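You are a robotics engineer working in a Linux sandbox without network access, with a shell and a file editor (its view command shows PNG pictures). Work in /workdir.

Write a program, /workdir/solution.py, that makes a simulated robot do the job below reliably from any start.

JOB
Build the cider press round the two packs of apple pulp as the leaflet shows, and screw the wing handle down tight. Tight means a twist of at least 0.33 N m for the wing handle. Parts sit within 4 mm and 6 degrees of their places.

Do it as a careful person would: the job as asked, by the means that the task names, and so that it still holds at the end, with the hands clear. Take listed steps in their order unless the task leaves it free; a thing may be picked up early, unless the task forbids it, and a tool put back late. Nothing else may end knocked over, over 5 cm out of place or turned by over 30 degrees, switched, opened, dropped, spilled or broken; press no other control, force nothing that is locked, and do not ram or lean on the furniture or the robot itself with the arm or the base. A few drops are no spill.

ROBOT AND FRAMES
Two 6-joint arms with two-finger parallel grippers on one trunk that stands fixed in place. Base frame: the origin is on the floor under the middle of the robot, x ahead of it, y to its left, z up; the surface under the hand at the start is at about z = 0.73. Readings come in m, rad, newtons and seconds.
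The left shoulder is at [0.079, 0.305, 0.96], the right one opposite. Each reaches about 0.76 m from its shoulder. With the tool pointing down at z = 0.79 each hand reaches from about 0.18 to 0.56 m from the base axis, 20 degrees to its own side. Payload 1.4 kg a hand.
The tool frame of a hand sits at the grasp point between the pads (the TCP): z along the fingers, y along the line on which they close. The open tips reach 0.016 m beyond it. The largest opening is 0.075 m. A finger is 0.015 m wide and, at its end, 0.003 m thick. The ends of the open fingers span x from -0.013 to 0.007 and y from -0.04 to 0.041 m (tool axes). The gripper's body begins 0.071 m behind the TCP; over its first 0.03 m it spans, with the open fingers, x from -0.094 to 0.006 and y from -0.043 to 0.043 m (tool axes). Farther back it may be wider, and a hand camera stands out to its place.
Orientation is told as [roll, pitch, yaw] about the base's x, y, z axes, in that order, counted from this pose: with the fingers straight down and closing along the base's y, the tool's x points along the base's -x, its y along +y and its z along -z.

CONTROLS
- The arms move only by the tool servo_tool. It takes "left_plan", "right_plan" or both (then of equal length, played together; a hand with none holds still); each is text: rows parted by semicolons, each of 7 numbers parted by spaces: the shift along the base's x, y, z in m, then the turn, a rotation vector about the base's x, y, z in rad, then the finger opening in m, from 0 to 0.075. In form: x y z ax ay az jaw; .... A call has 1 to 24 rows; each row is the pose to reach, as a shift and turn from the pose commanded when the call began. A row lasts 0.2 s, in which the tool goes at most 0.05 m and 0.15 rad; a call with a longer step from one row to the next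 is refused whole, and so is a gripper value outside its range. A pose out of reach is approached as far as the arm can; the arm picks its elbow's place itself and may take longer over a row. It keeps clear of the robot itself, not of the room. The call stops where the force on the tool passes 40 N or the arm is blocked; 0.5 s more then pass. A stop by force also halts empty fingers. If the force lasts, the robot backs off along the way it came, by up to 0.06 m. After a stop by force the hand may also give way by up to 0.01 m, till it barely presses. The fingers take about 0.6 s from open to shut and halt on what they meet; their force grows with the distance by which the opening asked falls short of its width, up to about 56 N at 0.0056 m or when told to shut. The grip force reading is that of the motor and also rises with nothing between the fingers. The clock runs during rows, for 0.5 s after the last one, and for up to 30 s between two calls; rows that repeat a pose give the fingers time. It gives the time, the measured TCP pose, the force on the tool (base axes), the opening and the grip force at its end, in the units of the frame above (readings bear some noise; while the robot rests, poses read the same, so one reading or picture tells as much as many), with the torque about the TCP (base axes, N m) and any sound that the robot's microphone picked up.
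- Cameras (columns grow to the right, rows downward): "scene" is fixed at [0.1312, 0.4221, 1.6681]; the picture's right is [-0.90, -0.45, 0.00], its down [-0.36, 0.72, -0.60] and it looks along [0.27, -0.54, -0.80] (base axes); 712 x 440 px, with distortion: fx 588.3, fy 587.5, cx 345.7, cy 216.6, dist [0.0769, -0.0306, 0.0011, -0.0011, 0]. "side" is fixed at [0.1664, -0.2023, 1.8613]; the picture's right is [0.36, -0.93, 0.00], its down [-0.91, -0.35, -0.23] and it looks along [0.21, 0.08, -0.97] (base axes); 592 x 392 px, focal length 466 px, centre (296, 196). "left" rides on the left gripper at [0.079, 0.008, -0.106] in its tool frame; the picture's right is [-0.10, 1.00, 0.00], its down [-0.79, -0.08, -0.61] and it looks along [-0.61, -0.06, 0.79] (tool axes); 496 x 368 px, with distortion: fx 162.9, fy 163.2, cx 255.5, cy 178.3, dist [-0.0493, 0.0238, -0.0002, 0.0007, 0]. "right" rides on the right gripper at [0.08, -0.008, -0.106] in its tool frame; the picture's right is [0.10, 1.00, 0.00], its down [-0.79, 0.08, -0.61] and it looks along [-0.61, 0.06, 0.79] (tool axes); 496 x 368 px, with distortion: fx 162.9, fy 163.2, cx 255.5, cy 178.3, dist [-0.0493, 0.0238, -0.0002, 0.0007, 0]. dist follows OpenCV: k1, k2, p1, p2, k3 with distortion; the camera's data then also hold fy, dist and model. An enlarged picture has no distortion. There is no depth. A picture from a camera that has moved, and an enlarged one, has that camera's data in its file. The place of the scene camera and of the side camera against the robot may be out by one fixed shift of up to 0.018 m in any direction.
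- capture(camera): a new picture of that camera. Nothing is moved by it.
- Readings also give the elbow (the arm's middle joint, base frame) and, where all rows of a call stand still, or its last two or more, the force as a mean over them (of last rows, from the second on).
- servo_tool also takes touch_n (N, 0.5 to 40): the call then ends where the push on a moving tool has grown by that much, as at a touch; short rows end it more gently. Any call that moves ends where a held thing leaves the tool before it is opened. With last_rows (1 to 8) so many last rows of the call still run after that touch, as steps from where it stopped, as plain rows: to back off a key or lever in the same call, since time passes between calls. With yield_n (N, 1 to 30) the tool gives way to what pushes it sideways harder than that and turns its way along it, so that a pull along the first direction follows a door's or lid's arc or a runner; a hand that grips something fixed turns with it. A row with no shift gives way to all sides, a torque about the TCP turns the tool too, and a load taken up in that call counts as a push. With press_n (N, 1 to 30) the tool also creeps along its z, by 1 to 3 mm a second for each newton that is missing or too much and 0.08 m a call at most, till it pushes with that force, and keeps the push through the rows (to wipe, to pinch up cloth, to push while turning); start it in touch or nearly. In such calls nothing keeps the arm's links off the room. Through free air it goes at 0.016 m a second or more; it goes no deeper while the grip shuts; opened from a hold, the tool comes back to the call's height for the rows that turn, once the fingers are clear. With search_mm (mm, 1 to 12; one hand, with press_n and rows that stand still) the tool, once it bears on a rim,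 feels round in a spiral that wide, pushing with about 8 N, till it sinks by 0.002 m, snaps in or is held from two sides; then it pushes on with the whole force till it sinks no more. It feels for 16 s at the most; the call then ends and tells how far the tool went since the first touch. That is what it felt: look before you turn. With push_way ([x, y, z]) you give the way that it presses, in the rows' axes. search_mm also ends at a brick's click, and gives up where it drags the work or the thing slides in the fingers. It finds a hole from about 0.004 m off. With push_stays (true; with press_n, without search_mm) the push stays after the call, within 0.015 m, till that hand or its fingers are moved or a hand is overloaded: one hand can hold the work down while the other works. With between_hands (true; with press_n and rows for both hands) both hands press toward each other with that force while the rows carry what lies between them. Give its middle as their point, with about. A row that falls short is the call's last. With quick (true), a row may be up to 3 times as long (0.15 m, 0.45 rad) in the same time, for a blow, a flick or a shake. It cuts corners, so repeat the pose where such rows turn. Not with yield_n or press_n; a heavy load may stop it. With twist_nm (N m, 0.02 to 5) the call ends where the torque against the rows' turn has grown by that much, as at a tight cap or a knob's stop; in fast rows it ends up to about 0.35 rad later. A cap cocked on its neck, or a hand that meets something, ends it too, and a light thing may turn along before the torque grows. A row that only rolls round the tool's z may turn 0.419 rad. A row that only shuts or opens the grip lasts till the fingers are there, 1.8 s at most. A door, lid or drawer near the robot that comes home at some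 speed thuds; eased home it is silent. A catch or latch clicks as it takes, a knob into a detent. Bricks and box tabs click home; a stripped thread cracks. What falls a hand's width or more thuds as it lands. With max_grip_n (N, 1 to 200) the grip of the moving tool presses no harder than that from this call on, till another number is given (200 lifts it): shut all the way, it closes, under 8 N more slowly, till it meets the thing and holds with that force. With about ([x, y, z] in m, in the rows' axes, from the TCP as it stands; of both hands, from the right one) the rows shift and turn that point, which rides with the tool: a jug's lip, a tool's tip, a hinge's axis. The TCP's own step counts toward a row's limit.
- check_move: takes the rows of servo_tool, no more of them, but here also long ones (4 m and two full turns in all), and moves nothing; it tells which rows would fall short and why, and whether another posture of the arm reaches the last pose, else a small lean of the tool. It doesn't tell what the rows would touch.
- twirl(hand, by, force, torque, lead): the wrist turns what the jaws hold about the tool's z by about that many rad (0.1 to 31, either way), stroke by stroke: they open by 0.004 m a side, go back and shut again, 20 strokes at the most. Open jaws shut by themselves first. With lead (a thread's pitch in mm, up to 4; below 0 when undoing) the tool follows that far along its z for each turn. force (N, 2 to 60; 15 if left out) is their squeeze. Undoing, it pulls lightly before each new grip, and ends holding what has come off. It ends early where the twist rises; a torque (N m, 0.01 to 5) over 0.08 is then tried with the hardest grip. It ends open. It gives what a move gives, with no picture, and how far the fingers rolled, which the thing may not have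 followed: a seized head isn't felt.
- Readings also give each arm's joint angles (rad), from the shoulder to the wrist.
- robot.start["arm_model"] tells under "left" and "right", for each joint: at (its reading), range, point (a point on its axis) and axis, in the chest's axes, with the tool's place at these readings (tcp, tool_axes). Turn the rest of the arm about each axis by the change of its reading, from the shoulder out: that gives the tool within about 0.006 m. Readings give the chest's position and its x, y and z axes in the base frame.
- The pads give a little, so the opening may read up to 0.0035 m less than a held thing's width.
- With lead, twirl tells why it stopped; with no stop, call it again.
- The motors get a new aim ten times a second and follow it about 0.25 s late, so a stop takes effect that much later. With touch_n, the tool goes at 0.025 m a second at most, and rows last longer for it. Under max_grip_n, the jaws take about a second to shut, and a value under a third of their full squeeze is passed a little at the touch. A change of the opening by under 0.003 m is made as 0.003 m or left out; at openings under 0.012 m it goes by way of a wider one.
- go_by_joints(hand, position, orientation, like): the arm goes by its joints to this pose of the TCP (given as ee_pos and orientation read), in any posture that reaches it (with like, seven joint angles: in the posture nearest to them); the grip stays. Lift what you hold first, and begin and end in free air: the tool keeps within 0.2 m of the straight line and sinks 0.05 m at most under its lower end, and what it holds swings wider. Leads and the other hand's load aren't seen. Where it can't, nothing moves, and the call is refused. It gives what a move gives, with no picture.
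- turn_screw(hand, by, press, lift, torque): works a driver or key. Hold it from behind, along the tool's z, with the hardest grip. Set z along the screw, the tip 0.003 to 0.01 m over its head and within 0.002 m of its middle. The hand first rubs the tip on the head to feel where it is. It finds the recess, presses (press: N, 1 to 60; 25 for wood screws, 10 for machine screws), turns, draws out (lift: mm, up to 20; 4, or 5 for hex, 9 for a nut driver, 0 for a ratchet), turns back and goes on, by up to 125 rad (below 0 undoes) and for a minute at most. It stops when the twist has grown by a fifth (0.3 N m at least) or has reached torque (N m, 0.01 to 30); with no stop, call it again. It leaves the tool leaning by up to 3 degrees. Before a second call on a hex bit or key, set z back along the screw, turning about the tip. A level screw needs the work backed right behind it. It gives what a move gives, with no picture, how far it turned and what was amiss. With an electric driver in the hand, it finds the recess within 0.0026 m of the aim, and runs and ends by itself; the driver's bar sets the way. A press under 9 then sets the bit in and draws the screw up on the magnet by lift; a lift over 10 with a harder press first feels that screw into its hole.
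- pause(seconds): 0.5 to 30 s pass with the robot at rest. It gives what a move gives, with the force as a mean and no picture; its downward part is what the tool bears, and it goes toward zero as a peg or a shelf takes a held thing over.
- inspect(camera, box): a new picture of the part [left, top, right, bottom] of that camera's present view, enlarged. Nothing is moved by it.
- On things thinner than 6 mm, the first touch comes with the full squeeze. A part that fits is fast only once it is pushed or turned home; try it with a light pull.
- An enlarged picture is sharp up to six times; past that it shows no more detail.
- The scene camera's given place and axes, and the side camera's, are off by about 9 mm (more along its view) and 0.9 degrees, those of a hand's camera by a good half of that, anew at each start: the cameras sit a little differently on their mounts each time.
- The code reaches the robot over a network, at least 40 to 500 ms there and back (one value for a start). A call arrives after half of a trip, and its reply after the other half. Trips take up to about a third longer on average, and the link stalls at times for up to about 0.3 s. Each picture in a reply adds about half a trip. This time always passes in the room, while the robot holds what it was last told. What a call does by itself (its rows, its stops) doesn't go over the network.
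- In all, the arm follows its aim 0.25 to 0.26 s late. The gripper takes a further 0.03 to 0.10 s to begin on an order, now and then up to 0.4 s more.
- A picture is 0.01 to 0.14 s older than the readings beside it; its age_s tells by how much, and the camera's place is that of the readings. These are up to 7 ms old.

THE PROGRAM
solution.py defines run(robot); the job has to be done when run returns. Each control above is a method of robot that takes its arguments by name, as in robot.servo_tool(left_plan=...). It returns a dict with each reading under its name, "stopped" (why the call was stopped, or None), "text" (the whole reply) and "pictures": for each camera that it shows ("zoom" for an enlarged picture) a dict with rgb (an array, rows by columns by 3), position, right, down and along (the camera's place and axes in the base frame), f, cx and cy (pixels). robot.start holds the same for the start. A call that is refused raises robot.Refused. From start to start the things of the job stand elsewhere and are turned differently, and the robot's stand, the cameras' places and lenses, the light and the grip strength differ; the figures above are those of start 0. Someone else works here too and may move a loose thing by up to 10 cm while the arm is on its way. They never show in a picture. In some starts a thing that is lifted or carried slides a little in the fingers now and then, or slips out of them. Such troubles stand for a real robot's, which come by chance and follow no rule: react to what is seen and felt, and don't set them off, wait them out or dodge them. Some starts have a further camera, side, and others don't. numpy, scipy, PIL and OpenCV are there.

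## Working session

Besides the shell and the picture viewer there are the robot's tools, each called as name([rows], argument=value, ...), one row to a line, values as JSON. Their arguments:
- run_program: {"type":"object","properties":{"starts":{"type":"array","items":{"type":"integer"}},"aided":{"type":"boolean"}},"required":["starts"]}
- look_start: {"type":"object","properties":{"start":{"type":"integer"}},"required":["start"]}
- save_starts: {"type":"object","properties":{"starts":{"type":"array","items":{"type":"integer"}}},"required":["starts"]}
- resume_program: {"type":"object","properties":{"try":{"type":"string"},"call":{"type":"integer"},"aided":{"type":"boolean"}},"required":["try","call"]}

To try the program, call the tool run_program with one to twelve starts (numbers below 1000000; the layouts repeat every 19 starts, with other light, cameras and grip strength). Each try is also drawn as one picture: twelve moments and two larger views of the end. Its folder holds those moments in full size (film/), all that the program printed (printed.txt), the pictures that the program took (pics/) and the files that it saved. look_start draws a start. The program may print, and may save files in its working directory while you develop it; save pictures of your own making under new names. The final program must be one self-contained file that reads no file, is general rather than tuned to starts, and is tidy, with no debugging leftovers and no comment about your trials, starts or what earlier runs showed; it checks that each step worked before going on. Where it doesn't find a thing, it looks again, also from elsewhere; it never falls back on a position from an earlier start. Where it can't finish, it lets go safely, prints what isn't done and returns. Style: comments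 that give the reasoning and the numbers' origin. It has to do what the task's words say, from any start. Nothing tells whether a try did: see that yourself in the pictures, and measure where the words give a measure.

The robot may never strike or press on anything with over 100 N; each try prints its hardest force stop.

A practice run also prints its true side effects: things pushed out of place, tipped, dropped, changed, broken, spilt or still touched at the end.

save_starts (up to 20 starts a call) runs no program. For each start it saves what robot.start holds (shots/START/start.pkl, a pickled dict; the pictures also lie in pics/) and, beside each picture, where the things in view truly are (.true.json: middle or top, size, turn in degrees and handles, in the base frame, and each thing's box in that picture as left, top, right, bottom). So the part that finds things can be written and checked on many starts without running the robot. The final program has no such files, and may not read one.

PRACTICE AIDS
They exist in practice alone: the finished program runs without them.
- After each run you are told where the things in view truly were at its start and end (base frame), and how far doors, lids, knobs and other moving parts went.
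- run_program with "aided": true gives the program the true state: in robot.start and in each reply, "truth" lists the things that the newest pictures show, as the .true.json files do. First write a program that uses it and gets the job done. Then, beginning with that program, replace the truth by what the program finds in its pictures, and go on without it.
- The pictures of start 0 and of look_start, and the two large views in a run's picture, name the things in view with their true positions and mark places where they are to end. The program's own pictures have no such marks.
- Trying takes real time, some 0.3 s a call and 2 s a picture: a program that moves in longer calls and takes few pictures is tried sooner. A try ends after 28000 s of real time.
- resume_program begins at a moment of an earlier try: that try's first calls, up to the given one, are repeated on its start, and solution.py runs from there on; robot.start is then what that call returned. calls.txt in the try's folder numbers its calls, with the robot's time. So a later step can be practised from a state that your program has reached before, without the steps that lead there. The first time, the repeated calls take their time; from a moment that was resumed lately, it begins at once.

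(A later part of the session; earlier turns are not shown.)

```bash
cd /workdir; cat src/h_sight.py src/i_cell.py src/j_route.py
```

```text
# --------------------------------------------------------------------- sight
class Camera(Frame):
    """A camera, fixed or on an arm. The task gives 9 mm and 0.9 degrees for the former, half for the latter."""

    def __init__(self, belief, name, picture, arm=None):
        self.name, self.lens = name, View(picture)
        if arm:
            super().__init__(belief, arm, inv(arm.reading) @ self.lens.given, spread6(4, 0.6))
        else:
            super().__init__(belief, None, self.lens.given, spread6([10, 10, 14], 0.9))

    def box_round(self, pts):
        """The part of the picture that holds the points, enlarged six times at the most; None if out of view."""
        pts = apply(inv(self.T), pts)
        px = self.lens.project(pts[pts[:, 2] > 0.02])
        size = np.array([self.lens.width, self.lens.height], float)
        if not self.lens.inside(px).any():
            return None
        low, high = np.clip(px.min(0), 0, size), np.clip(px.max(0), 0, size)
        half = size / 2 * min(1, max(1 / 6, 1.12 * ((high - low) / size).max()))
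        middle = np.clip((low + high) / 2, half, size - half)
        return [int(round(v)) for v in np.r_[middle - half, middle + half]]


class Shot(Frame):
    """A picture with the place that its camera had, which later findings still refine."""

    def __init__(self, camera, picture, robot_then):
        super().__init__(camera.belief, camera, np.eye(4), np.zeros(6))
        self.attach(None)
        self.name, self.view, self.robot_then = camera.name, View(picture), robot_then


class Outline:
    """The edge samples of a shape at pose X (camera frame) that neither it nor `screens` hide."""

    def __init__(self, lens, shape, X, screens=(), most=500):
        self.lens = lens
        points, tangents, stretch, sharp = shape.outline(inv(X)[:3, 3])
        pick = np.linspace(0, len(points) - 1, min(len(points), 2 * most)).astype(int)
        self.points, self.tangents = points[pick], tangents[pick]
        ends = apply(X, sharp[pick])
        ranges = np.linalg.norm(ends, axis=1)
        px, _, length = self.place(X)
        keep = lens.inside(px) & (ends[:, 2] > 0.02) & (length * ranges > 0.25 * lens.focal[0])
        for k, (screen, T) in enumerate([(shape, X), *screens]):
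            if keep.any():
                rays = (ends[keep] / ranges[keep, None]) @ T[:3, :3]
                keep[keep] = screen.depth(inv(T)[:3, 3], rays, 0.0006) > ranges[keep] - (0.003 if k else 0.0012)
        self.points, self.tangents = self.points[keep], self.tangents[keep]
        self.count = int(keep.sum())
        self.scale = lens.focal[0] / np.maximum(ends[keep, 2], 0.02)
        _, index, members = np.unique(stretch[pick][keep], return_inverse=True, return_counts=True)
        # A stretch of edge counts as one measurement, and a short one as less.
        self.share = 1 / np.maximum(members[index], 4)

    def place(self, X):
        """Pixels and normals of the samples at pose X, and how many pixels a metre along the edge makes."""
        px = self.lens.project(apply(X, self.points))
        along = (self.lens.project(apply(X, self.points + 1e-4 * self.tangents)) - px) / 1e-4
        length = np.linalg.norm(along, axis=1) + 1e-9
        return px, along[:, ::-1] * [-1, 1] / length[:, None], length

    def motion(self, X):
        """How the pixels move with a twist of the shape: [sample, 2, 6]."""
        px = self.lens.project(apply(X, self.points))
        moved = np.array([nudged(X, 1e-6 * twist) for twist in np.eye(6)])
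        return np.moveaxis(self.lens.project(apply(moved, self.points)) - px, 0, 2) / 1e-6

    def error(self, rough):
        """Spread (px) of a stretch about the model, for a shape that is true to `rough` m."""
        return np.hypot(0.45, rough * self.scale)

    def promise(self, X, rough):
        """The information on the pose that a picture is likely to give, if half of the edges show."""
        J = np.einsum("nij,ni->nj", self.motion(X), self.place(X)[1])
        return J.T @ (J * (0.5 * self.share / self.error(rough) ** 2)[:, None])


class Fit:
    """The pose of an outline that suits a picture best, from a start and held by a prior at X0."""

    def __init__(self, view, outline, X0, prior, rough, start, gates):
        firmness, error = np.linalg.inv(prior), outline.error(rough)
        X = nudged(X0, start)
        for gate in (*gates, 0, 0):
            gate = np.hypot(gate, np.hypot(0.9, error))
            px, normals, _ = outline.place(X)
            offsets, strengths = view.edges_near(px, normals, int(2.5 * gate.max() + 1))
            strengths = strengths * np.exp(-0.5 * (offsets / gate[:, None]) ** 2)
            best = np.arange(outline.count), strengths.argmax(1)
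            miss, match = offsets[best], strengths[best]
            J = np.einsum("nij,ni->nj", outline.motion(X), normals)
            weights = match * outline.share / (gate ** 2 - 0.9 ** 2)
            self.pose, self.info, self.pull = X, J.T @ (J * weights[:, None]), J.T @ (weights * miss)
            away = twist_of(inv(X0) @ X)
            X = nudged(X, np.linalg.solve(self.info + firmness, self.pull - firmness @ away))
        self.stretches = outline.share.sum()
        self.quality = float(match @ outline.share / self.stretches)
        self.surprise = float(away @ firmness @ away)
        self.merit = 3 * self.quality * min(self.stretches, 40) - self.surprise / 2


def match(view, outline, X0, prior, rough):
    """Fit an outline to a picture; where the prior leaves it more than a few pixels, try many starts."""
    px, normals, _ = outline.place(X0)
    motion = outline.motion(X0)
    across = np.einsum("nij,ni->nj", motion, normals)
    reach = math.sqrt(np.einsum("ni,ij,nj->n", across, prior, across).mean())
    fits = [Fit(view, outline, X0, prior, rough, np.zeros(6), [min(reach, 5), min(reach / 2, 2)])]
    if reach > 2:
        rng = np.random.default_rng(1)
        root = np.linalg.cholesky(prior)
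        few = rng.permutation(outline.count)[:160]
        draws = 1.3 * rng.normal(size=(int(min(4000, 300 * reach)), 6))
        blur = min(8, 2 + int(reach / 4))
        while True:
            moved = px[few] + np.einsum("nij,hj->hni", motion[few] @ root, draws)
            scores = view.edge_score(moved, normals[few], blur).mean(1) - 0.002 * (draws ** 2).sum(1)
            draws = draws[np.argsort(-scores)[:25]]
            if blur <= 1:
                break
            draws = np.vstack([draws, np.repeat(draws, 30, 0) + rng.normal(size=(750, 6)) * min(0.5, blur / reach)])
            blur = int(blur / 1.5)
        tried = [np.zeros(6)]
        for twist in draws @ root.T:
            if len(tried) < 5 and all(np.abs(across @ (twist - other)).mean() > 1.5 for other in tried):
                tried.append(twist)
                fits.append(Fit(view, outline, X0, prior, rough, twist, [3, 2, 1]))
    return max(fits, key=lambda fit: fit.merit)


# ------------------------------------------------------------- the workplace
class Thing(Frame):
    def __init__(self, belief, kind, parent, local, spread):
        super().__init__(belief, parent, local, spread)
        self.kind, self.fitted = kind, False

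    @property
    def shape(self):
        return self.kind.shape

    @property
    def name(self):
        return self.kind.name

    @property
    def middle(self):
        return apply(self.T, self.shape.middle)


class Cell:
    """The robot, its cameras and the things before it, as far as they are known."""

    def __init__(self, robot):
        self.robot, self.belief, self.kinds = robot, Belief(), part_kinds()
        self.arms = {hand: Arm(robot, self.belief, hand) for hand in SIDE}
        self.cameras = {name: Camera(self.belief, name, picture, self.arms.get(name))
                        for name, picture in robot.start["pictures"].items()}
        self.things, self.pan = [], None
        # The table, and the plate and post of the robot's own stand.
        self.fixtures = [(box_shape(0.17, 1.2, -1.2, 1.2, 0.6, TABLE_Z, step=0.5), np.eye(4)),
                         (box_shape(-0.2, 0.168, -0.428, 0.428, 0.8, 0.883, step=0.02), np.eye(4)),
                         (box_shape(-0.17, -0.07, -0.05, 0.05, 0.875, 1.7, step=0.03), np.eye(4))]

    def add(self, kind, parent, local, spread):
        self.things.append(Thing(self.belief, self.kinds[kind], parent, local, spread))
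        return self.things[-1]

    def forget(self, thing):
        self.things.remove(thing)
        self.belief.retire(thing)

    def other(self, arm):
        return next(a for a in self.arms.values() if a is not arm)

    def boards(self):
        return [t for t in self.things if t.name in ("board", "rack", "full rack")]

    def front(self):
        """The table begins at about this x: 50 to 70 mm before the boards."""
        return min((apply(t.T, t.shape.corners)[:, 0].min() for t in self.boards()), default=0.24) - 0.06

    def screens(self, camera, but=None):
        """All that may hide something from a camera or in a shot, in its frame."""
        bodies = [(t.shape, t.T) for t in self.things if t is not but and not isinstance(t.parent, Arm)]
        bodies += camera.robot_then if isinstance(camera, Shot) else self.robot_before(camera)
        to_camera = inv(camera.T)
        return [(shape, to_camera @ T) for shape, T, *owner in bodies + self.fixtures[1:3] if owner != [but]]

    def robot_before(self, camera):
        """The arms and what they hold, but for the camera's own housing."""
        bodies = [(arm.held.shape, arm.held.T, arm.held) for arm in self.arms.values() if arm.held]
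        for arm in self.arms.values():
            bodies += [body for body in arm.bodies() if not (arm is camera.parent and body[0] is STALK)]
        return bodies

    def hidden(self, camera, pts):
        """Which of the points the arms hide from a camera, or hid in a shot."""
        rays = pts - camera.T[:3, 3]
        ranges = np.linalg.norm(rays, axis=1)
        bodies = camera.robot_then if isinstance(camera, Shot) else self.robot_before(camera)
        depths = [shape.depth(apply(inv(T), camera.T[:3, 3]), rays / ranges[:, None] @ T[:3, :3]) for shape, T, *_ in bodies]
        return np.min(depths, 0) < ranges

    def shoot(self, camera, pts=None):
        """Take a picture, enlarged round the points if there are any; None if they are out of view."""
        if pts is None:
            reply = self.robot.capture(camera=camera.name)
        elif box := camera.box_round(pts):
            reply = self.robot.inspect(camera=camera.name, box=box)
        else:
            return None
        return Shot(camera, next(iter(reply["pictures"].values())), self.robot_before(camera))

    def try_fit(self, shot, thing):
        """Fit a thing to a shot; None if too little of it would be in view."""
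        X, screens = inv(shot.T) @ thing.T, self.screens(shot, thing)
        outline = Outline(shot.view, thing.shape, X, screens)
        if outline.share.sum() < 3:
            return None
        prior = self.belief.spread(thing, shot) + np.diag(spread6(0.3, 0.1) ** 2)
        fit = match(shot.view, outline, X, prior, thing.kind.rough)
        if np.abs(apply(fit.pose, thing.shape.corners) - apply(X, thing.shape.corners)).max() > 0.006:
            # So far from where it was expected, other edges of it are in view.
            outline = Outline(shot.view, thing.shape, fit.pose, screens)
            if outline.share.sum() >= 3:
                fit = Fit(shot.view, outline, X, prior, thing.kind.rough, twist_of(inv(X) @ fit.pose), [3, 2, 1])
        fit.good = fit.quality > (0.5 if thing.name == "pan" else 0.4) and fit.surprise < 40
        return fit

    def track(self, shot, thing):
        """Fit a thing to a shot, and take the result in if it is good."""
        fit = self.try_fit(shot, thing)
        if fit and fit.good:
            self.take_in(fit, thing, shot)
        return fit

    def take_in(self, fit, frame, camera):
        # However many edges agree, lens and model leave about 0.1 mm and 0.05 degrees.
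        soften = np.linalg.inv(np.eye(6) + fit.info @ np.diag(spread6(0.1, 0.05) ** 2))
        self.belief.fuse(frame, camera, fit.pose, soften @ fit.info, soften @ fit.pull)

    def look(self, camera, things, pts=None):
        """Take a picture round `pts` (or round the things) and track the things in turn."""
        shot = self.shoot(camera, np.vstack([apply(t.T, t.shape.points) for t in things]) if pts is None else pts)
        if shot is None:
            return {}
        fits = {thing: self.track(shot, thing) for thing in things}
        self.belief.retire(shot)
        return {thing: fit for thing, fit in fits.items() if fit}

    def measure(self, thing, base, point, enough, most=3, also=()):
        """Look from the cameras that tell most, till `point` of a thing is known against `base` to `enough` (m).

        Returns the fits of the thing.
        """
        near = apply(base.T, base.shape.points) if isinstance(base, Thing) else np.zeros((0, 3))
        near = near[np.linalg.norm(near - apply(thing.T, point), axis=1) < 0.07]
        pts = np.vstack([apply(thing.T, thing.shape.points), near])
        things = [t for t in (base, *also, thing) if isinstance(t, Thing)]
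        cameras, fits = list(self.cameras.values()), []

        def doubt(cov):
            H = adjoint(pose(None, -point)) @ self.belief.relation(thing, base)
            spread = H @ cov @ H.T
            return math.sqrt(np.trace(spread[:3, :3]) + 0.025 ** 2 * np.trace(spread[3:, 3:]))

        def promise(camera):
            box, cov = camera.box_round(pts), self.belief.cov
            for t in things if box else ():
                X = inv(camera.T) @ t.T
                outline = Outline(camera.lens.enlarged(box), t.shape, X, self.screens(camera, t), 150)
                if outline.share.sum() >= 3:
                    H, info = self.belief.relation(t, camera), outline.promise(X, t.kind.rough)
                    PH = cov @ H.T
                    cov = cov - PH @ np.linalg.solve(np.eye(6) + info @ H @ PH, info) @ PH.T
            return doubt(cov)

        while cameras and len(fits) < most:
            now, outlook = doubt(self.belief.cov), [promise(camera) for camera in cameras]
            if any(fit.good for fit in fits) and (now < enough or min(outlook) > 0.88 * now):
                break
            fit = self.look(cameras.pop(int(np.argmin(outlook))), things, pts).get(thing)
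            fits += [fit] if fit else []
        return fits

    def find_fingers(self, arm):
        """A hand's camera sits some millimetres off its given place: measure that on the fingers."""
        camera, jaws = self.cameras[arm.hand], finger_shape([1, -1], arm.opening)
        shot = self.shoot(camera, apply(arm.T, jaws.edges[jaws.edges[:, 14] < 2, :3]))
        self.belief.retire(shot)
        X = inv(camera.T) @ arm.T
        prior = self.belief.spread(arm, camera) + np.diag(spread6(0.3, 0.1) ** 2)
        fit = match(shot.view, Outline(shot.view, jaws, X), X, prior, 0.0004)
        if fit.quality > 0.45:
            self.take_in(fit, arm, camera)
        return fit.quality > 0.45

    def obstacles(self, arm=None, skip=()):
        """What `arm` must keep clear of; with no arm, all that stays where it is."""
        bodies = [(t.shape, t.T) for t in self.things if t not in skip and not isinstance(t.parent, Arm)]
        if arm:
            other = self.other(arm)
            bodies += other.bodies() + ([(other.held.shape, other.held.T)] if other.held else [])
        return bodies + self.fixtures
# ------------------------------------------------------------ moving the arms
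LEVERS = np.array([0.5, 0.5, 0.4, 0.28, 0.22, 0.14])    # how far the hand moves, at most, for a rad of each joint


def route(cell, arm, goal):
    """A path of joint angles to `goal` that keeps 14 mm from everything, or what its ends allow; None if none is found.

    It is the shortest way over a roadmap whose legs are only checked when they are wanted.
    """
    obstacles, rng = cell.obstacles(arm), np.random.default_rng(2)

    def gaps(q):
        return arm.room(q, arm.opening, obstacles, 0.015, arm.held and (arm.held.shape, arm.held.local))

    def length(i, j):
        return norm((nodes[i] - nodes[j]) * LEVERS)

    def clear(i, j):
        s = np.linspace(0, 1, 2 + int(length(i, j) / 0.008))
        need = np.full(len(s), 0.014)
        for end, k, away in ((0, i, s), (1, j, 1 - s)):
            if k == end:
                need = np.minimum(need, end_gaps[end] - 0.0015 + 0.06 * away * length(i, j))
        q = nodes[i] + np.outer(s, nodes[j] - nodes[i])
        return all((gaps(q[k::3]) >= need[k::3]).all() for k in range(min(3, len(s))))

    nodes = [arm.q, goal]
    end_gaps, checked = gaps(np.array(nodes)), {}
    lifted = np.array([shifted(arm.tool_at(q), shift) for q in nodes for shift in
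                       [(-back, 0, up) for up in (0.02, 0.05, 0.085, 0.125) for back in (0, 0.04)]])
    q, reserve = arm.solve(lifted)
    nodes += list(q[reserve > 0.02])
    for scatter in (0.0, 0.15, 0.3, 0.5, 0.5):
        if scatter:
            pairs = np.array(nodes)[rng.integers(len(nodes), size=(2, 60))]
            q = pairs[0] + rng.random((60, 1)) * (pairs[1] - pairs[0]) + scatter * rng.normal(size=(60, 6))
            q = q[arm.solve(arm.tool_at(q))[1] > 0.1]
            q = q[np.abs(arm.solve(arm.tool_at(q))[0] - q).max(1) < 1e-6]
            nodes += list(q[gaps(q) >= 0.014][:20]) if len(q) else []
        for _ in range(80):
            queue, reached, path = [(0.0, [0])], set(), None
            while queue and path is None:
                cost, way = heapq.heappop(queue)
                if way[-1] == 1:
                    path = way
                elif way[-1] not in reached:
                    reached.add(way[-1])
                    for k in set(range(len(nodes))) - reached:
                        if checked.get((way[-1], k), True):
                            heapq.heappush(queue, (cost + length(way[-1], k) + 0.01, way + [k]))
            if path is None:
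                break
            for leg in zip(path, path[1:]):
                if leg not in checked:
                    checked[leg] = clear(*leg)
                if not checked[leg]:
                    break
            else:
                return [nodes[i] + s * (nodes[j] - nodes[i]) for i, j in zip(path, path[1:])
                        for s in np.linspace(0, 1, 2 + int(length(i, j) / 0.02))[1:]]
    return None


def travel(cell, arm, T):
    """Take the tool to the pose T, round whatever is in the way."""
    q, reserve = arm.solve(T)
    path = route(cell, arm, q) if reserve > 0 else None
    if path is None:
        raise Trouble(f"no free way for the {arm.hand} arm")
    arm.follow(path)


def good_postures(arm, merit):
    """Joint angles with the hand well over the table, best first by merit(q, frames); drawn at random and refined."""
    rng = np.random.default_rng(3)
    low, high = np.array([-1.3, -1.0, -1.0, -2.0, -1.15, -1.8]), np.array([1.3, 1.4, 1.2, -0.2, 1.15, 1.8])
    q, kept, merits = rng.uniform(low, high, (20000, 6)), np.zeros((0, 6)), np.zeros(0)
    for scatter in (0.2, 0.1, 0):
        frames = arm.stand @ links(arm.hand, q)
        back, reserve = arm.solve(frames[:, 6])
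        up = (frames[:, 6, 2, 3] > TABLE_Z + 0.13) & (frames[:, 6, 0, 3] > 0.1)
        up &= (reserve > 0.12) & (np.abs(back - q).max(1) < 1e-6)
        kept, merits = np.vstack([kept, q[up]]), np.r_[merits, merit(q[up], frames[up])]
        best = np.argsort(-merits)[:1500]
        kept, merits = kept[best], merits[best]
        q = np.clip(np.repeat(kept[:150], 20, 0) + scatter * rng.normal(size=(3000, 6)), low, high)
    return kept


def take_posture(cell, arm, postures, shun=()):
    """Go to the first of the postures that has room, also from the bodies in `shun`, and a way to it."""
    for batch in np.array_split(postures, 30):
        roomy = arm.room(batch, 0.075, cell.obstacles(arm) + list(shun), 0.035) >= 0.035
        for q in batch[roomy][:2]:
            if path := route(cell, arm, q):
                return arm.follow(path)
    raise Trouble(f"no free place for the {arm.hand} arm")


def sight(camera, frames, pts):
    """For each posture, how finely a hand's camera sees level ground at the points (0: not at all), and its places."""
    eyes = frames[:, 6] @ camera.local
    rays = pts - eyes[:, None, :3, 3]
    in_tool, ranges = rays @ frames[:, 6, :3, :3], np.linalg.norm(rays, axis=2)
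    # As the camera sees them, the fingers begin 30 degrees off the tool's z.
    free = camera.lens.inside(camera.lens.project(rays @ eyes[:, :3, :3]), 8) & (-in_tool[..., 0] < 0.55 * in_tool[..., 2])
    steep = np.maximum(-rays[..., 2] / ranges, 0)
    near = max(0.18, 0.6 * norm(np.ptp(pts, axis=0)))
    return free * np.sqrt(steep * near / np.maximum(ranges, near)), eyes[:, :3, 3]


def shadow(cell, frames, pts):
    """For each posture, the share of the fixed cameras' rays to the points that the arm cuts."""
    joints = frames[..., :3, 3][:, [1, 2, 3, 5, 6]]
    knots = np.concatenate([joints, (joints[:, 1:] + joints[:, :-1]) / 2], 1)
    cut = []
    for eye in [camera.T[:3, 3] for camera in cell.cameras.values() if camera.parent is None]:
        rays = (pts - eye) / np.linalg.norm(pts - eye, axis=1, keepdims=True)
        aside = ((knots - eye) ** 2).sum(2)[..., None] - ((knots - eye) @ rays.T) ** 2
        cut.append((aside.min(1) < 0.08 ** 2).mean(1))
    return np.mean(cut, 0)


def vantage(cell, arm, pts, before):
    """Take a hand's camera to where it sees the points well, in another way than in the postures `before`."""
    def merit(q, frames):
        seen, eyes = sight(cell.cameras[arm.hand], frames, pts)
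        merits = seen.mean(1) * (seen > 0).mean(1)
        for old in [arm.q] + before[-6:]:
            eye = (arm.tool_at(old) @ cell.cameras[arm.hand].local)[:3, 3]
            merits *= 1 - np.exp(-((eyes - eye) ** 2).sum(1) / 0.16 ** 2 - ((q - old) ** 2).sum(1) / 3.0 ** 2)
        return merits

    take_posture(cell, arm, good_postures(arm, merit))
    before.append(arm.q)


def park(cell, arm, pts, shun=()):
    """Get an arm out of the way of the work at the points and of the fixed cameras, with its own camera on them."""
    middle = pts.mean(0)

    def merit(q, frames):
        hand = frames[:, 5:, :3, 3]
        away = np.linalg.norm((hand - middle)[..., :2], axis=2).min(1)
        aside = (SIDE[arm.hand] * (hand[..., 1] - middle[1])).min(1)
        near = np.maximum(0.3 - away, 0) + np.maximum(0.25 - aside, 0)
        return sight(cell.cameras[arm.hand], frames, pts)[0].mean(1) - 2 * shadow(cell, frames, pts) - 10 * near

    take_posture(cell, arm, good_postures(arm, merit), shun)
```

```bash
cd /workdir; cat src/k_find.py
```

```text
# ------------------------------------------------------------ finding things
def level_grid(low, high, step):
    """Points [row, column, 2] of a level plane; rows run along x and columns along y."""
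    return np.stack(np.meshgrid(*(np.arange(a, b, step) for a, b in zip(low, high)), indexing="ij"), -1)


def patch(middle, half_x, half_y, height):
    """Points all through a box that stands on `middle`."""
    steps = np.linspace(-1, 1, 4)
    return np.array(list(itertools.product(half_x * steps, half_y * steps, (0, height)))) + middle


def laid_flat(shot, image, grid, z):
    """What `image` (of the shot's size) shows at each point of a level plane, and where that is in view."""
    pts = apply(inv(shot.T), np.dstack([grid, np.full(grid.shape[:2], z)]))
    px = shot.view.project(pts)
    seen = shot.view.inside(px) & (pts[..., 2] > 0.05)
    return cv2.remap(image, px.astype(np.float32), None, cv2.INTER_LINEAR, borderMode=cv2.BORDER_REPLICATE), seen


def redness(rgb):
    """1 for the red paint, 0 for oak and all else."""
    c = rgb.astype(np.float32)
    return np.clip(((c[..., 0] - c[..., 1:].max(-1)) / (c[..., 0] + 20) - 0.42) / 0.12, 0, 1)


def red_at(shot, pts):
    column, row = np.round(shot.view.project(apply(inv(shot.T), pts))).astype(int).T
    return redness(shot.view.rgb[np.clip(row, 0, shot.view.height - 1), np.clip(column, 0, shot.view.width - 1)]).mean()


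def near(shots, T):
    """The shots that have the place T in view, the finest first."""
    places = {shot: apply(inv(shot.T), T[:3, 3]) for shot in shots}
    shots = [shot for shot, p in places.items() if p[2] > 0.02 and shot.view.inside(shot.view.project(p), -40)]
    return sorted(shots, key=lambda shot: norm(places[shot]) / shot.view.focal[0])


def resting(shape, up):
    """The pose of a shape on level ground at the origin, with its own direction `up` pointing up."""
    up = unit(up)
    R = rot(unit(np.cross(up, UP) + [1e-9, 0, 0]) * math.acos(up[2]))
    pts = shape.points @ R.T
    return pose(R, -np.r_[(R @ shape.middle)[:2], pts[:, 2].min()])


class Relief:
    """The level edges on which several shots agree, layer by layer over a piece of the table.

    An edge that lies in a layer falls on the same line from every camera; all others are scattered.
    """

    STEP, LAYER = 0.0025, 0.003

    def __init__(self, cell, shots, low, high):
        self.shots, self.grid, self.layers = shots, level_grid(low, high, self.STEP), {}
        self.images = []
        for shot in shots:
            view = shot.view
            px = level_grid((4, 4), (view.height, view.width), 8)[..., ::-1]
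            hidden = cell.hidden(shot, apply(shot.T, 1.5 * view.rays(px))).reshape(px.shape[:2])
            free = cv2.resize(cv2.erode(np.float32(~hidden), None), (view.width, view.height))
            self.images.append(np.dstack([view.colour, free]))

    def layer(self, k):
        if k not in self.layers:
            total, count = 0, 1.0
            for shot, image in zip(self.shots, self.images):
                flat, seen = laid_flat(shot, image, self.grid, TABLE_Z + k * self.LAYER)
                seen = np.float32(seen) * flat[..., 3]
                total, count = total + edge_field(flat[..., :3].copy()) * seen[..., None], count + seen
            self.layers[k] = cv2.split(cv2.GaussianBlur(total / count[..., None], (0, 0), 0.7))
        return self.layers[k]

    def search(self, shape, rests, span, count, front):
        """Scores and poses of the best `count` places beyond x = `front` for a shape in any of `rests`, turned by up to `span`."""
        best, poses = np.full(self.grid.shape[:2], -1, np.float32), []
        which = np.zeros(best.shape, int)
        for rest in rests:
            eye = apply(inv(rest), [0, 0, 50])
            points, tangents, _, sharp = shape.outline(eye)
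            ranges = np.linalg.norm(sharp - eye, axis=1)
            shown = shape.depth(eye, (sharp - eye) / ranges[:, None], 0.0006) > ranges - 0.0012
            points, tangents = apply(rest, points), tangents @ rest[:3, :3].T
            pick = np.nonzero(shown & (np.abs(tangents[:, 2]) < 0.6))[0]
            pick = pick[np.linspace(0, len(pick) - 1, min(len(pick), 90)).astype(int)]
            points, angles = points[pick], np.arctan2(tangents[pick, 1], tangents[pick, 0])
            layers = [self.layer(round((z - TABLE_Z) / self.LAYER)) for z in points[:, 2]]
            for yaw in np.linspace(0, span, math.ceil(span * np.linalg.norm(points[:, :2], axis=1).max() / 0.005), False):
                score = np.zeros_like(best)
                for (i, j), angle, layer in zip(np.round(points @ rz(-yaw)[:, :2] / self.STEP).astype(int), angles, layers):
                    here = np.s_[max(-i, 0):len(best) - max(i, 0), max(-j, 0):best.shape[1] - max(j, 0)]
                    there = np.s_[max(i, 0):len(best) - max(-i, 0), max(j, 0):best.shape[1] - max(-j, 0)]
                    score[here] += math.cos(2 * (angle + yaw)) * layer[0][there] - math.sin(2 * (angle + yaw)) * layer[1][there]
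                score /= len(points)
                which[score > best] = len(poses)
                best = np.maximum(best, score)
                poses.append(pose(rz(yaw)) @ rest)
        best[self.grid[..., 0] < front] = -1
        found = []
        for _ in range(count):
            at = np.unravel_index(best.argmax(), best.shape)
            found.append((float(best[at]), shifted(poses[which[at]], [*self.grid[at], 0])))
            best[np.linalg.norm(self.grid - self.grid[at], axis=2) < 0.012] = -1
        return found


# How each kind may lie: its direction that points up, and the turn (degrees) after which it looks the same.
# A part that was set down on a board's edge leans by about 20 degrees, or has fallen over.
RESTS = {"board": [(UP, 180)], "full rack": [(UP, 360)], "hoop": [(UP, 180)],
         "plate": [(UP, 360), ((1, 0, 0), 360), ((0.5, 0, -1), 360)],
         "block": [(UP, 180), ((0, 1, 0), 180)], "stave": [(UP, 180), ((1, 0, 0), 180)],
         "collar": [(UP, 1), ((0.4, 0, 1), 360)],
         "pack": [(UP, 360), ((1, 0, 0), 180), ((-1, 0, 0), 180)],
         "wing": [(UP, 180), ((0.4, 0, 1), 360), ((0, 0.3, 1), 360), (-UP, 180)] + [((1, y, 0), 360) for y in (-0.2, 0, 0.2)]}
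LOOKALIKES = {"hoop": range(12, 180, 12), "pack": [90]}    # turns that only a close fit tells apart
PLACES = level_grid((0.15, -0.7), (0.95, 0.7), 0.005)
WING_CORE = [[0, -0.035, 0.022], [0, -0.012, 0.02], [0, 0.012, 0.02], [0, 0.035, 0.022]]
GROUNDS = ["full rack", "board"]
PARTS = ["pack", "pack", "hoop", "plate", "plate", "block", "collar", "wing"]


def allowance(thing, shots):
    """What to add to a candidate's score, for its kind and the way it lies."""
    up = thing.T[2, 2]
    if thing.name == "wing":
        return 0.3 * np.mean([red_at(shot, apply(thing.T, WING_CORE)) for shot in near(shots, thing.T)[:4]]) - 0.15 - 0.08 * (up < -0.5)
    # Standing staves hide each other, any two long edges pass for a lying one, and packs are lumpy.
    return {"full rack": 0.08, "stave": 0.14 if up > 0.5 else -0.08, "pack": 0.04}.get(thing.name, 0)


class Scout:
    """Finds the pan and the parts, and finds them again when they have been moved."""

    def __init__(self, cell):
        self.cell = cell
        self.before = {arm: [] for arm in cell.arms.values()}

    def red_disc(self, shot):
        """For each point of PLACES, how much a shot shows a red disc of the pan's size there."""
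        r = np.linalg.norm(level_grid((-0.17, -0.17), (0.171, 0.171), 0.005), axis=2)
        disc, ring = r < 0.095, (r > 0.135) & (r < 0.17)
        red, seen = laid_flat(shot, redness(shot.view.rgb), PLACES, TABLE_Z + 0.04)
        return cv2.filter2D(red * seen, -1, np.float32(disc / disc.sum() - ring / ring.sum()))

    def bearing(self, shot, pan):
        """Take in the direction in which a shot shows the red disc, which is true to about 8 mm; returns if it did."""
        score = self.red_disc(shot) * (np.linalg.norm(PLACES - pan.T[:2, 3], axis=2) < 0.12)
        if score.max() > 0.55:
            peak = np.r_[PLACES.reshape(-1, 2)[score.argmax()], TABLE_Z]
            ray = unit(peak - shot.T[:3, 3]) @ pan.T[:3, :3]
            info = block_diag(np.eye(3) - np.outer(ray, ray), np.zeros((3, 3))) / 0.008 ** 2
            self.cell.belief.fuse(pan, shot, inv(shot.T) @ pose(pan.T[:3, :3], peak), info)
        self.cell.belief.retire(shot)
        return score.max() > 0.55

    def find_pan(self):
        """The pan is the red disc on which the cameras agree; its spout and rib tell its turn."""
        cell = self.cell
        shots = [cell.shoot(camera) for camera in cell.cameras.values()]
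        spot = PLACES.reshape(-1, 2)[cv2.GaussianBlur(sum(map(self.red_disc, shots)), (0, 0), 4).argmax()]
        pan = cell.add("pan", None, pose(None, [*spot, TABLE_Z]), spread6([40, 40, 0.5], [0.05, 0.05, 6]))
        cameras = [cell.cameras[shot.name] for shot in shots if self.bearing(shot, pan)]
        shots = [cell.shoot(camera, 1.15 * pan.shape.points + pan.T[:3, 3]) for camera in cameras]

        def merit(T):
            pan.local = T
            return sum(fit.merit for shot in shots if (fit := cell.try_fit(shot, pan)))

        # The slots repeat every 45 degrees.
        for turns in ((-15, 0, 15), range(0, 360, 45)):
            pan.local = max([pan.local @ pose(rz(a * DEG)) for a in turns], key=merit)
        fits = [cell.track(shot, pan) for shot in shots]
        for shot in shots:
            cell.belief.retire(shot)
        if any(fit and fit.good for fit in fits):
            cell.pan = pan
        else:
            cell.forget(pan)
        return cell.pan is not None

    def set_out(self):
        """Calibrate arms and cameras, and find the pan, the boards and all the parts."""
        cell = self.cell
        # Till the things are known, the hands keep over the height of the tallest: first the spindle, then the staves.
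        cell.fixtures.append((box_shape(0.25, 1.0, -0.9, 0.9, TABLE_Z, TABLE_Z + 0.21, step=0.1), np.eye(4)))
        middle = patch([0.5, 0, TABLE_Z], 0.12, 0.25, 0.05)
        for arm in cell.arms.values():
            park(cell, arm, middle)
            cell.find_fingers(arm)
        tries = 0
        while not self.find_pan():
            if (tries := tries + 1) > 2:
                raise Trouble("the pan is not to be seen")
            for arm in cell.arms.values():
                vantage(cell, arm, middle, self.before[arm])
        cell.fixtures[-1] = box_shape(0.25, 1.0, -0.9, 0.9, TABLE_Z, TABLE_Z + 0.125, step=0.1), np.eye(4)
        place = pose(None, cell.pan.T[:3, 3] + [0.15, 0, 0])
        leaflet = cell.add("leaflet", None, place, spread6([20, 20, 1], [0.2, 1.5, 4]))
        for camera in cell.cameras.values():
            if camera.parent is None:
                cell.look(camera, [leaflet])
        rack = next(t for t in self.find(GROUNDS + PARTS) if t.name == "full rack")
        del cell.fixtures[-1]
        # The staves are easier to find together; each is looked at before it is taken.
        rack.kind = cell.kinds["rack"]
        for place in RACK_PLACES:
            cell.add("stave", rack, pose(None, place), spread6([0.8, 2, 0.3], [0.5, 1, 1.5])).attach(None)

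    def views(self, arm, pts, count):
        """Shots of the points from new places of a hand's camera, and from the fixed cameras while nothing hides them."""
        cell, shots, own = self.cell, [], self.cell.cameras[arm.hand]
        fixed = [camera for camera in cell.cameras.values() if camera.parent is None]
        for k in range(count + 1):
            if k < count:
                vantage(cell, arm, pts, self.before[arm])
                # The pan is a mark for where the camera is.
                if all(fit.good for fit in cell.look(own, [cell.pan]).values()):
                    shots.append(cell.shoot(own, pts))
            elif fixed:
                park(cell, arm, pts)
            for camera in list(fixed):
                if k == count or cell.hidden(camera, pts).mean() < 0.04:
                    shots.append(cell.shoot(camera, pts))
                    fixed.remove(camera)
        return [shot for shot in shots if shot]

    def survey(self):
        """Shots of the table on both sides of the pan."""
        cell, shots, middle = self.cell, [], self.cell.pan.T[:3, 3]
        for hand, arm in cell.arms.items():
            camera, pts = cell.cameras[hand], patch(middle, 0.15, 0.15, 0.15)
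            # Two postures round the pan calibrate the arm roughly; at first its camera may be out by 0.1 rad.
            for _ in range(2):
                vantage(cell, arm, pts, self.before[arm])
                if len(self.before[arm]) == 1:
                    self.bearing(cell.shoot(camera), cell.pan)
                cell.look(camera, [cell.pan])
            side = patch(middle + [-0.04, 0.32 * SIDE[hand], 0], 0.22, 0.19, 0.08)
            shots += self.views(arm, side, 4)
            park(cell, arm, pts)
        return shots

    def find(self, wanted, spot=None):
        """Find things of the wanted kinds, round `spot` or anywhere, looking from ever new places; returns them."""
        cell, shots, found, wanted, visited = self.cell, [], [], list(wanted), []
        low, high = (None, None) if spot is None else (spot[:2] - 0.2, spot[:2] + 0.2)
        for attempt, enough in enumerate((0.72, 0.72, 0.7, 0.68, 0.66, 0.64)):
            if spot is None:
                low, high = (0.15, cell.pan.T[1, 3] - 0.6), cell.pan.T[:2, 3] + [0.25, 0.65]
                shots += self.survey()
            else:
                arm, half = cell.arms["left" if spot[1] > 0 else "right"], 0.08 if attempt else 0.15
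                shots += self.views(arm, patch([*spot[:2], TABLE_Z], half, half, 0.1), 2)
                visited.append(spot)
            doubts = []
            for group in ([name for name in wanted if (name in GROUNDS) == first] for first in (True, False)):
                if group:
                    things, spots = self.identify(shots, group, low, high, enough)
                    found, doubts = found + things, doubts + spots
                    for thing in things:
                        wanted.remove(thing.name)
            if not wanted:
                break
            fresh = [p for p in doubts if all(norm(p - old) > 0.04 for old in visited)]
            spot = fresh[0] if fresh and attempt != 2 else None
        for shot in shots:
            cell.belief.retire(shot)
        if wanted:
            raise Trouble("not to be seen: " + ", ".join(wanted))
        return found

    def examine(self, name, T, shots):
        """Add a thing at about the pose T and fit it to the shots; returns it and how well its edges show."""
        cell = self.cell
        thing = cell.add(name, None, T, np.zeros(6))
        lean = 0.1 if name in GROUNDS else 0.25 / thing.shape.radius
        thing.loosen(spread6([3, 3, min(3, 5 * lean)], [lean, lean, 5]), pose(None, apply(T, thing.shape.middle)))
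        fits = [fit for shot in near(shots, T) if (fit := cell.track(shot, thing))]
        return thing, sum(fit.quality * fit.stretches for fit in fits) / (10 + sum(fit.stretches for fit in fits))

    def overlaps(self, name, T, depth):
        """Whether a thing at T would lie in the pan, or reach into a thing that is known."""
        shape = self.cell.kinds[name].shape
        return norm((apply(T, shape.middle) - self.cell.pan.T[:3, 3])[:2]) < 0.12 or any(clearance(shape, T, t.shape, t.T, 0.001)[0] < -depth
                   or (t.name == name and norm(apply(T, shape.middle) - apply(t.T, shape.middle)) < 0.4 * shape.radius)
                   for t in self.cell.things)

    def identify(self, shots, wanted, low, high, enough):
        """Add those of the `wanted` kinds that the shots show between two corners with a score of `enough`.

        The right kind in the right place scores 0.7 to 1, wood grain and shadows under 0.65. Each
        thing found sharpens what is known of the cameras, so the search is repeated for the rest.
        Returns the things, and the places of the best candidates that fell short.
        """
        cell, relief, tries, found, doubts = self.cell, Relief(self.cell, shots, low, high), [], [], []
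        for name in dict.fromkeys(wanted):
            shape, count, hits = cell.kinds[name].shape, wanted.count(name), []
            for up, span in RESTS[name]:
                rests = [shifted(resting(shape, up), [0, 0, TABLE_Z + z]) for z in (0, BOARD)[:2 - (name in GROUNDS)]]
                best = relief.search(shape, rests, span * DEG, count + 25, cell.front())
                best = list(itertools.islice((hit for hit in best if not self.overlaps(name, hit[1], 0.011)), count + 3))
                hits += best + [(score, turned(T, a * DEG * UP, apply(T, shape.middle)))
                                for score, T in best[:count] for a in LOOKALIKES.get(name, ())]
            for score, T in hits:
                with cell.belief.trial():
                    thing, quality = self.examine(name, T, shots)
                    tries.append((score + quality + allowance(thing, shots), name, thing.T))
                    cell.things.remove(thing)
        wanted = list(wanted)
        for score, name, T in sorted(tries, key=lambda one: -one[0]):
            if name in wanted and not self.overlaps(name, T, 0.006):
                if score >= enough:
                    found.append(self.examine(name, T, shots)[0])
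                    found[-1].score = score
                    wanted.remove(name)
                else:
                    doubts.append(apply(T, cell.kinds[name].shape.middle))
        if found and wanted:
            more, doubts = self.identify(shots, wanted, low, high, enough)
            found += more
        return found, doubts
```

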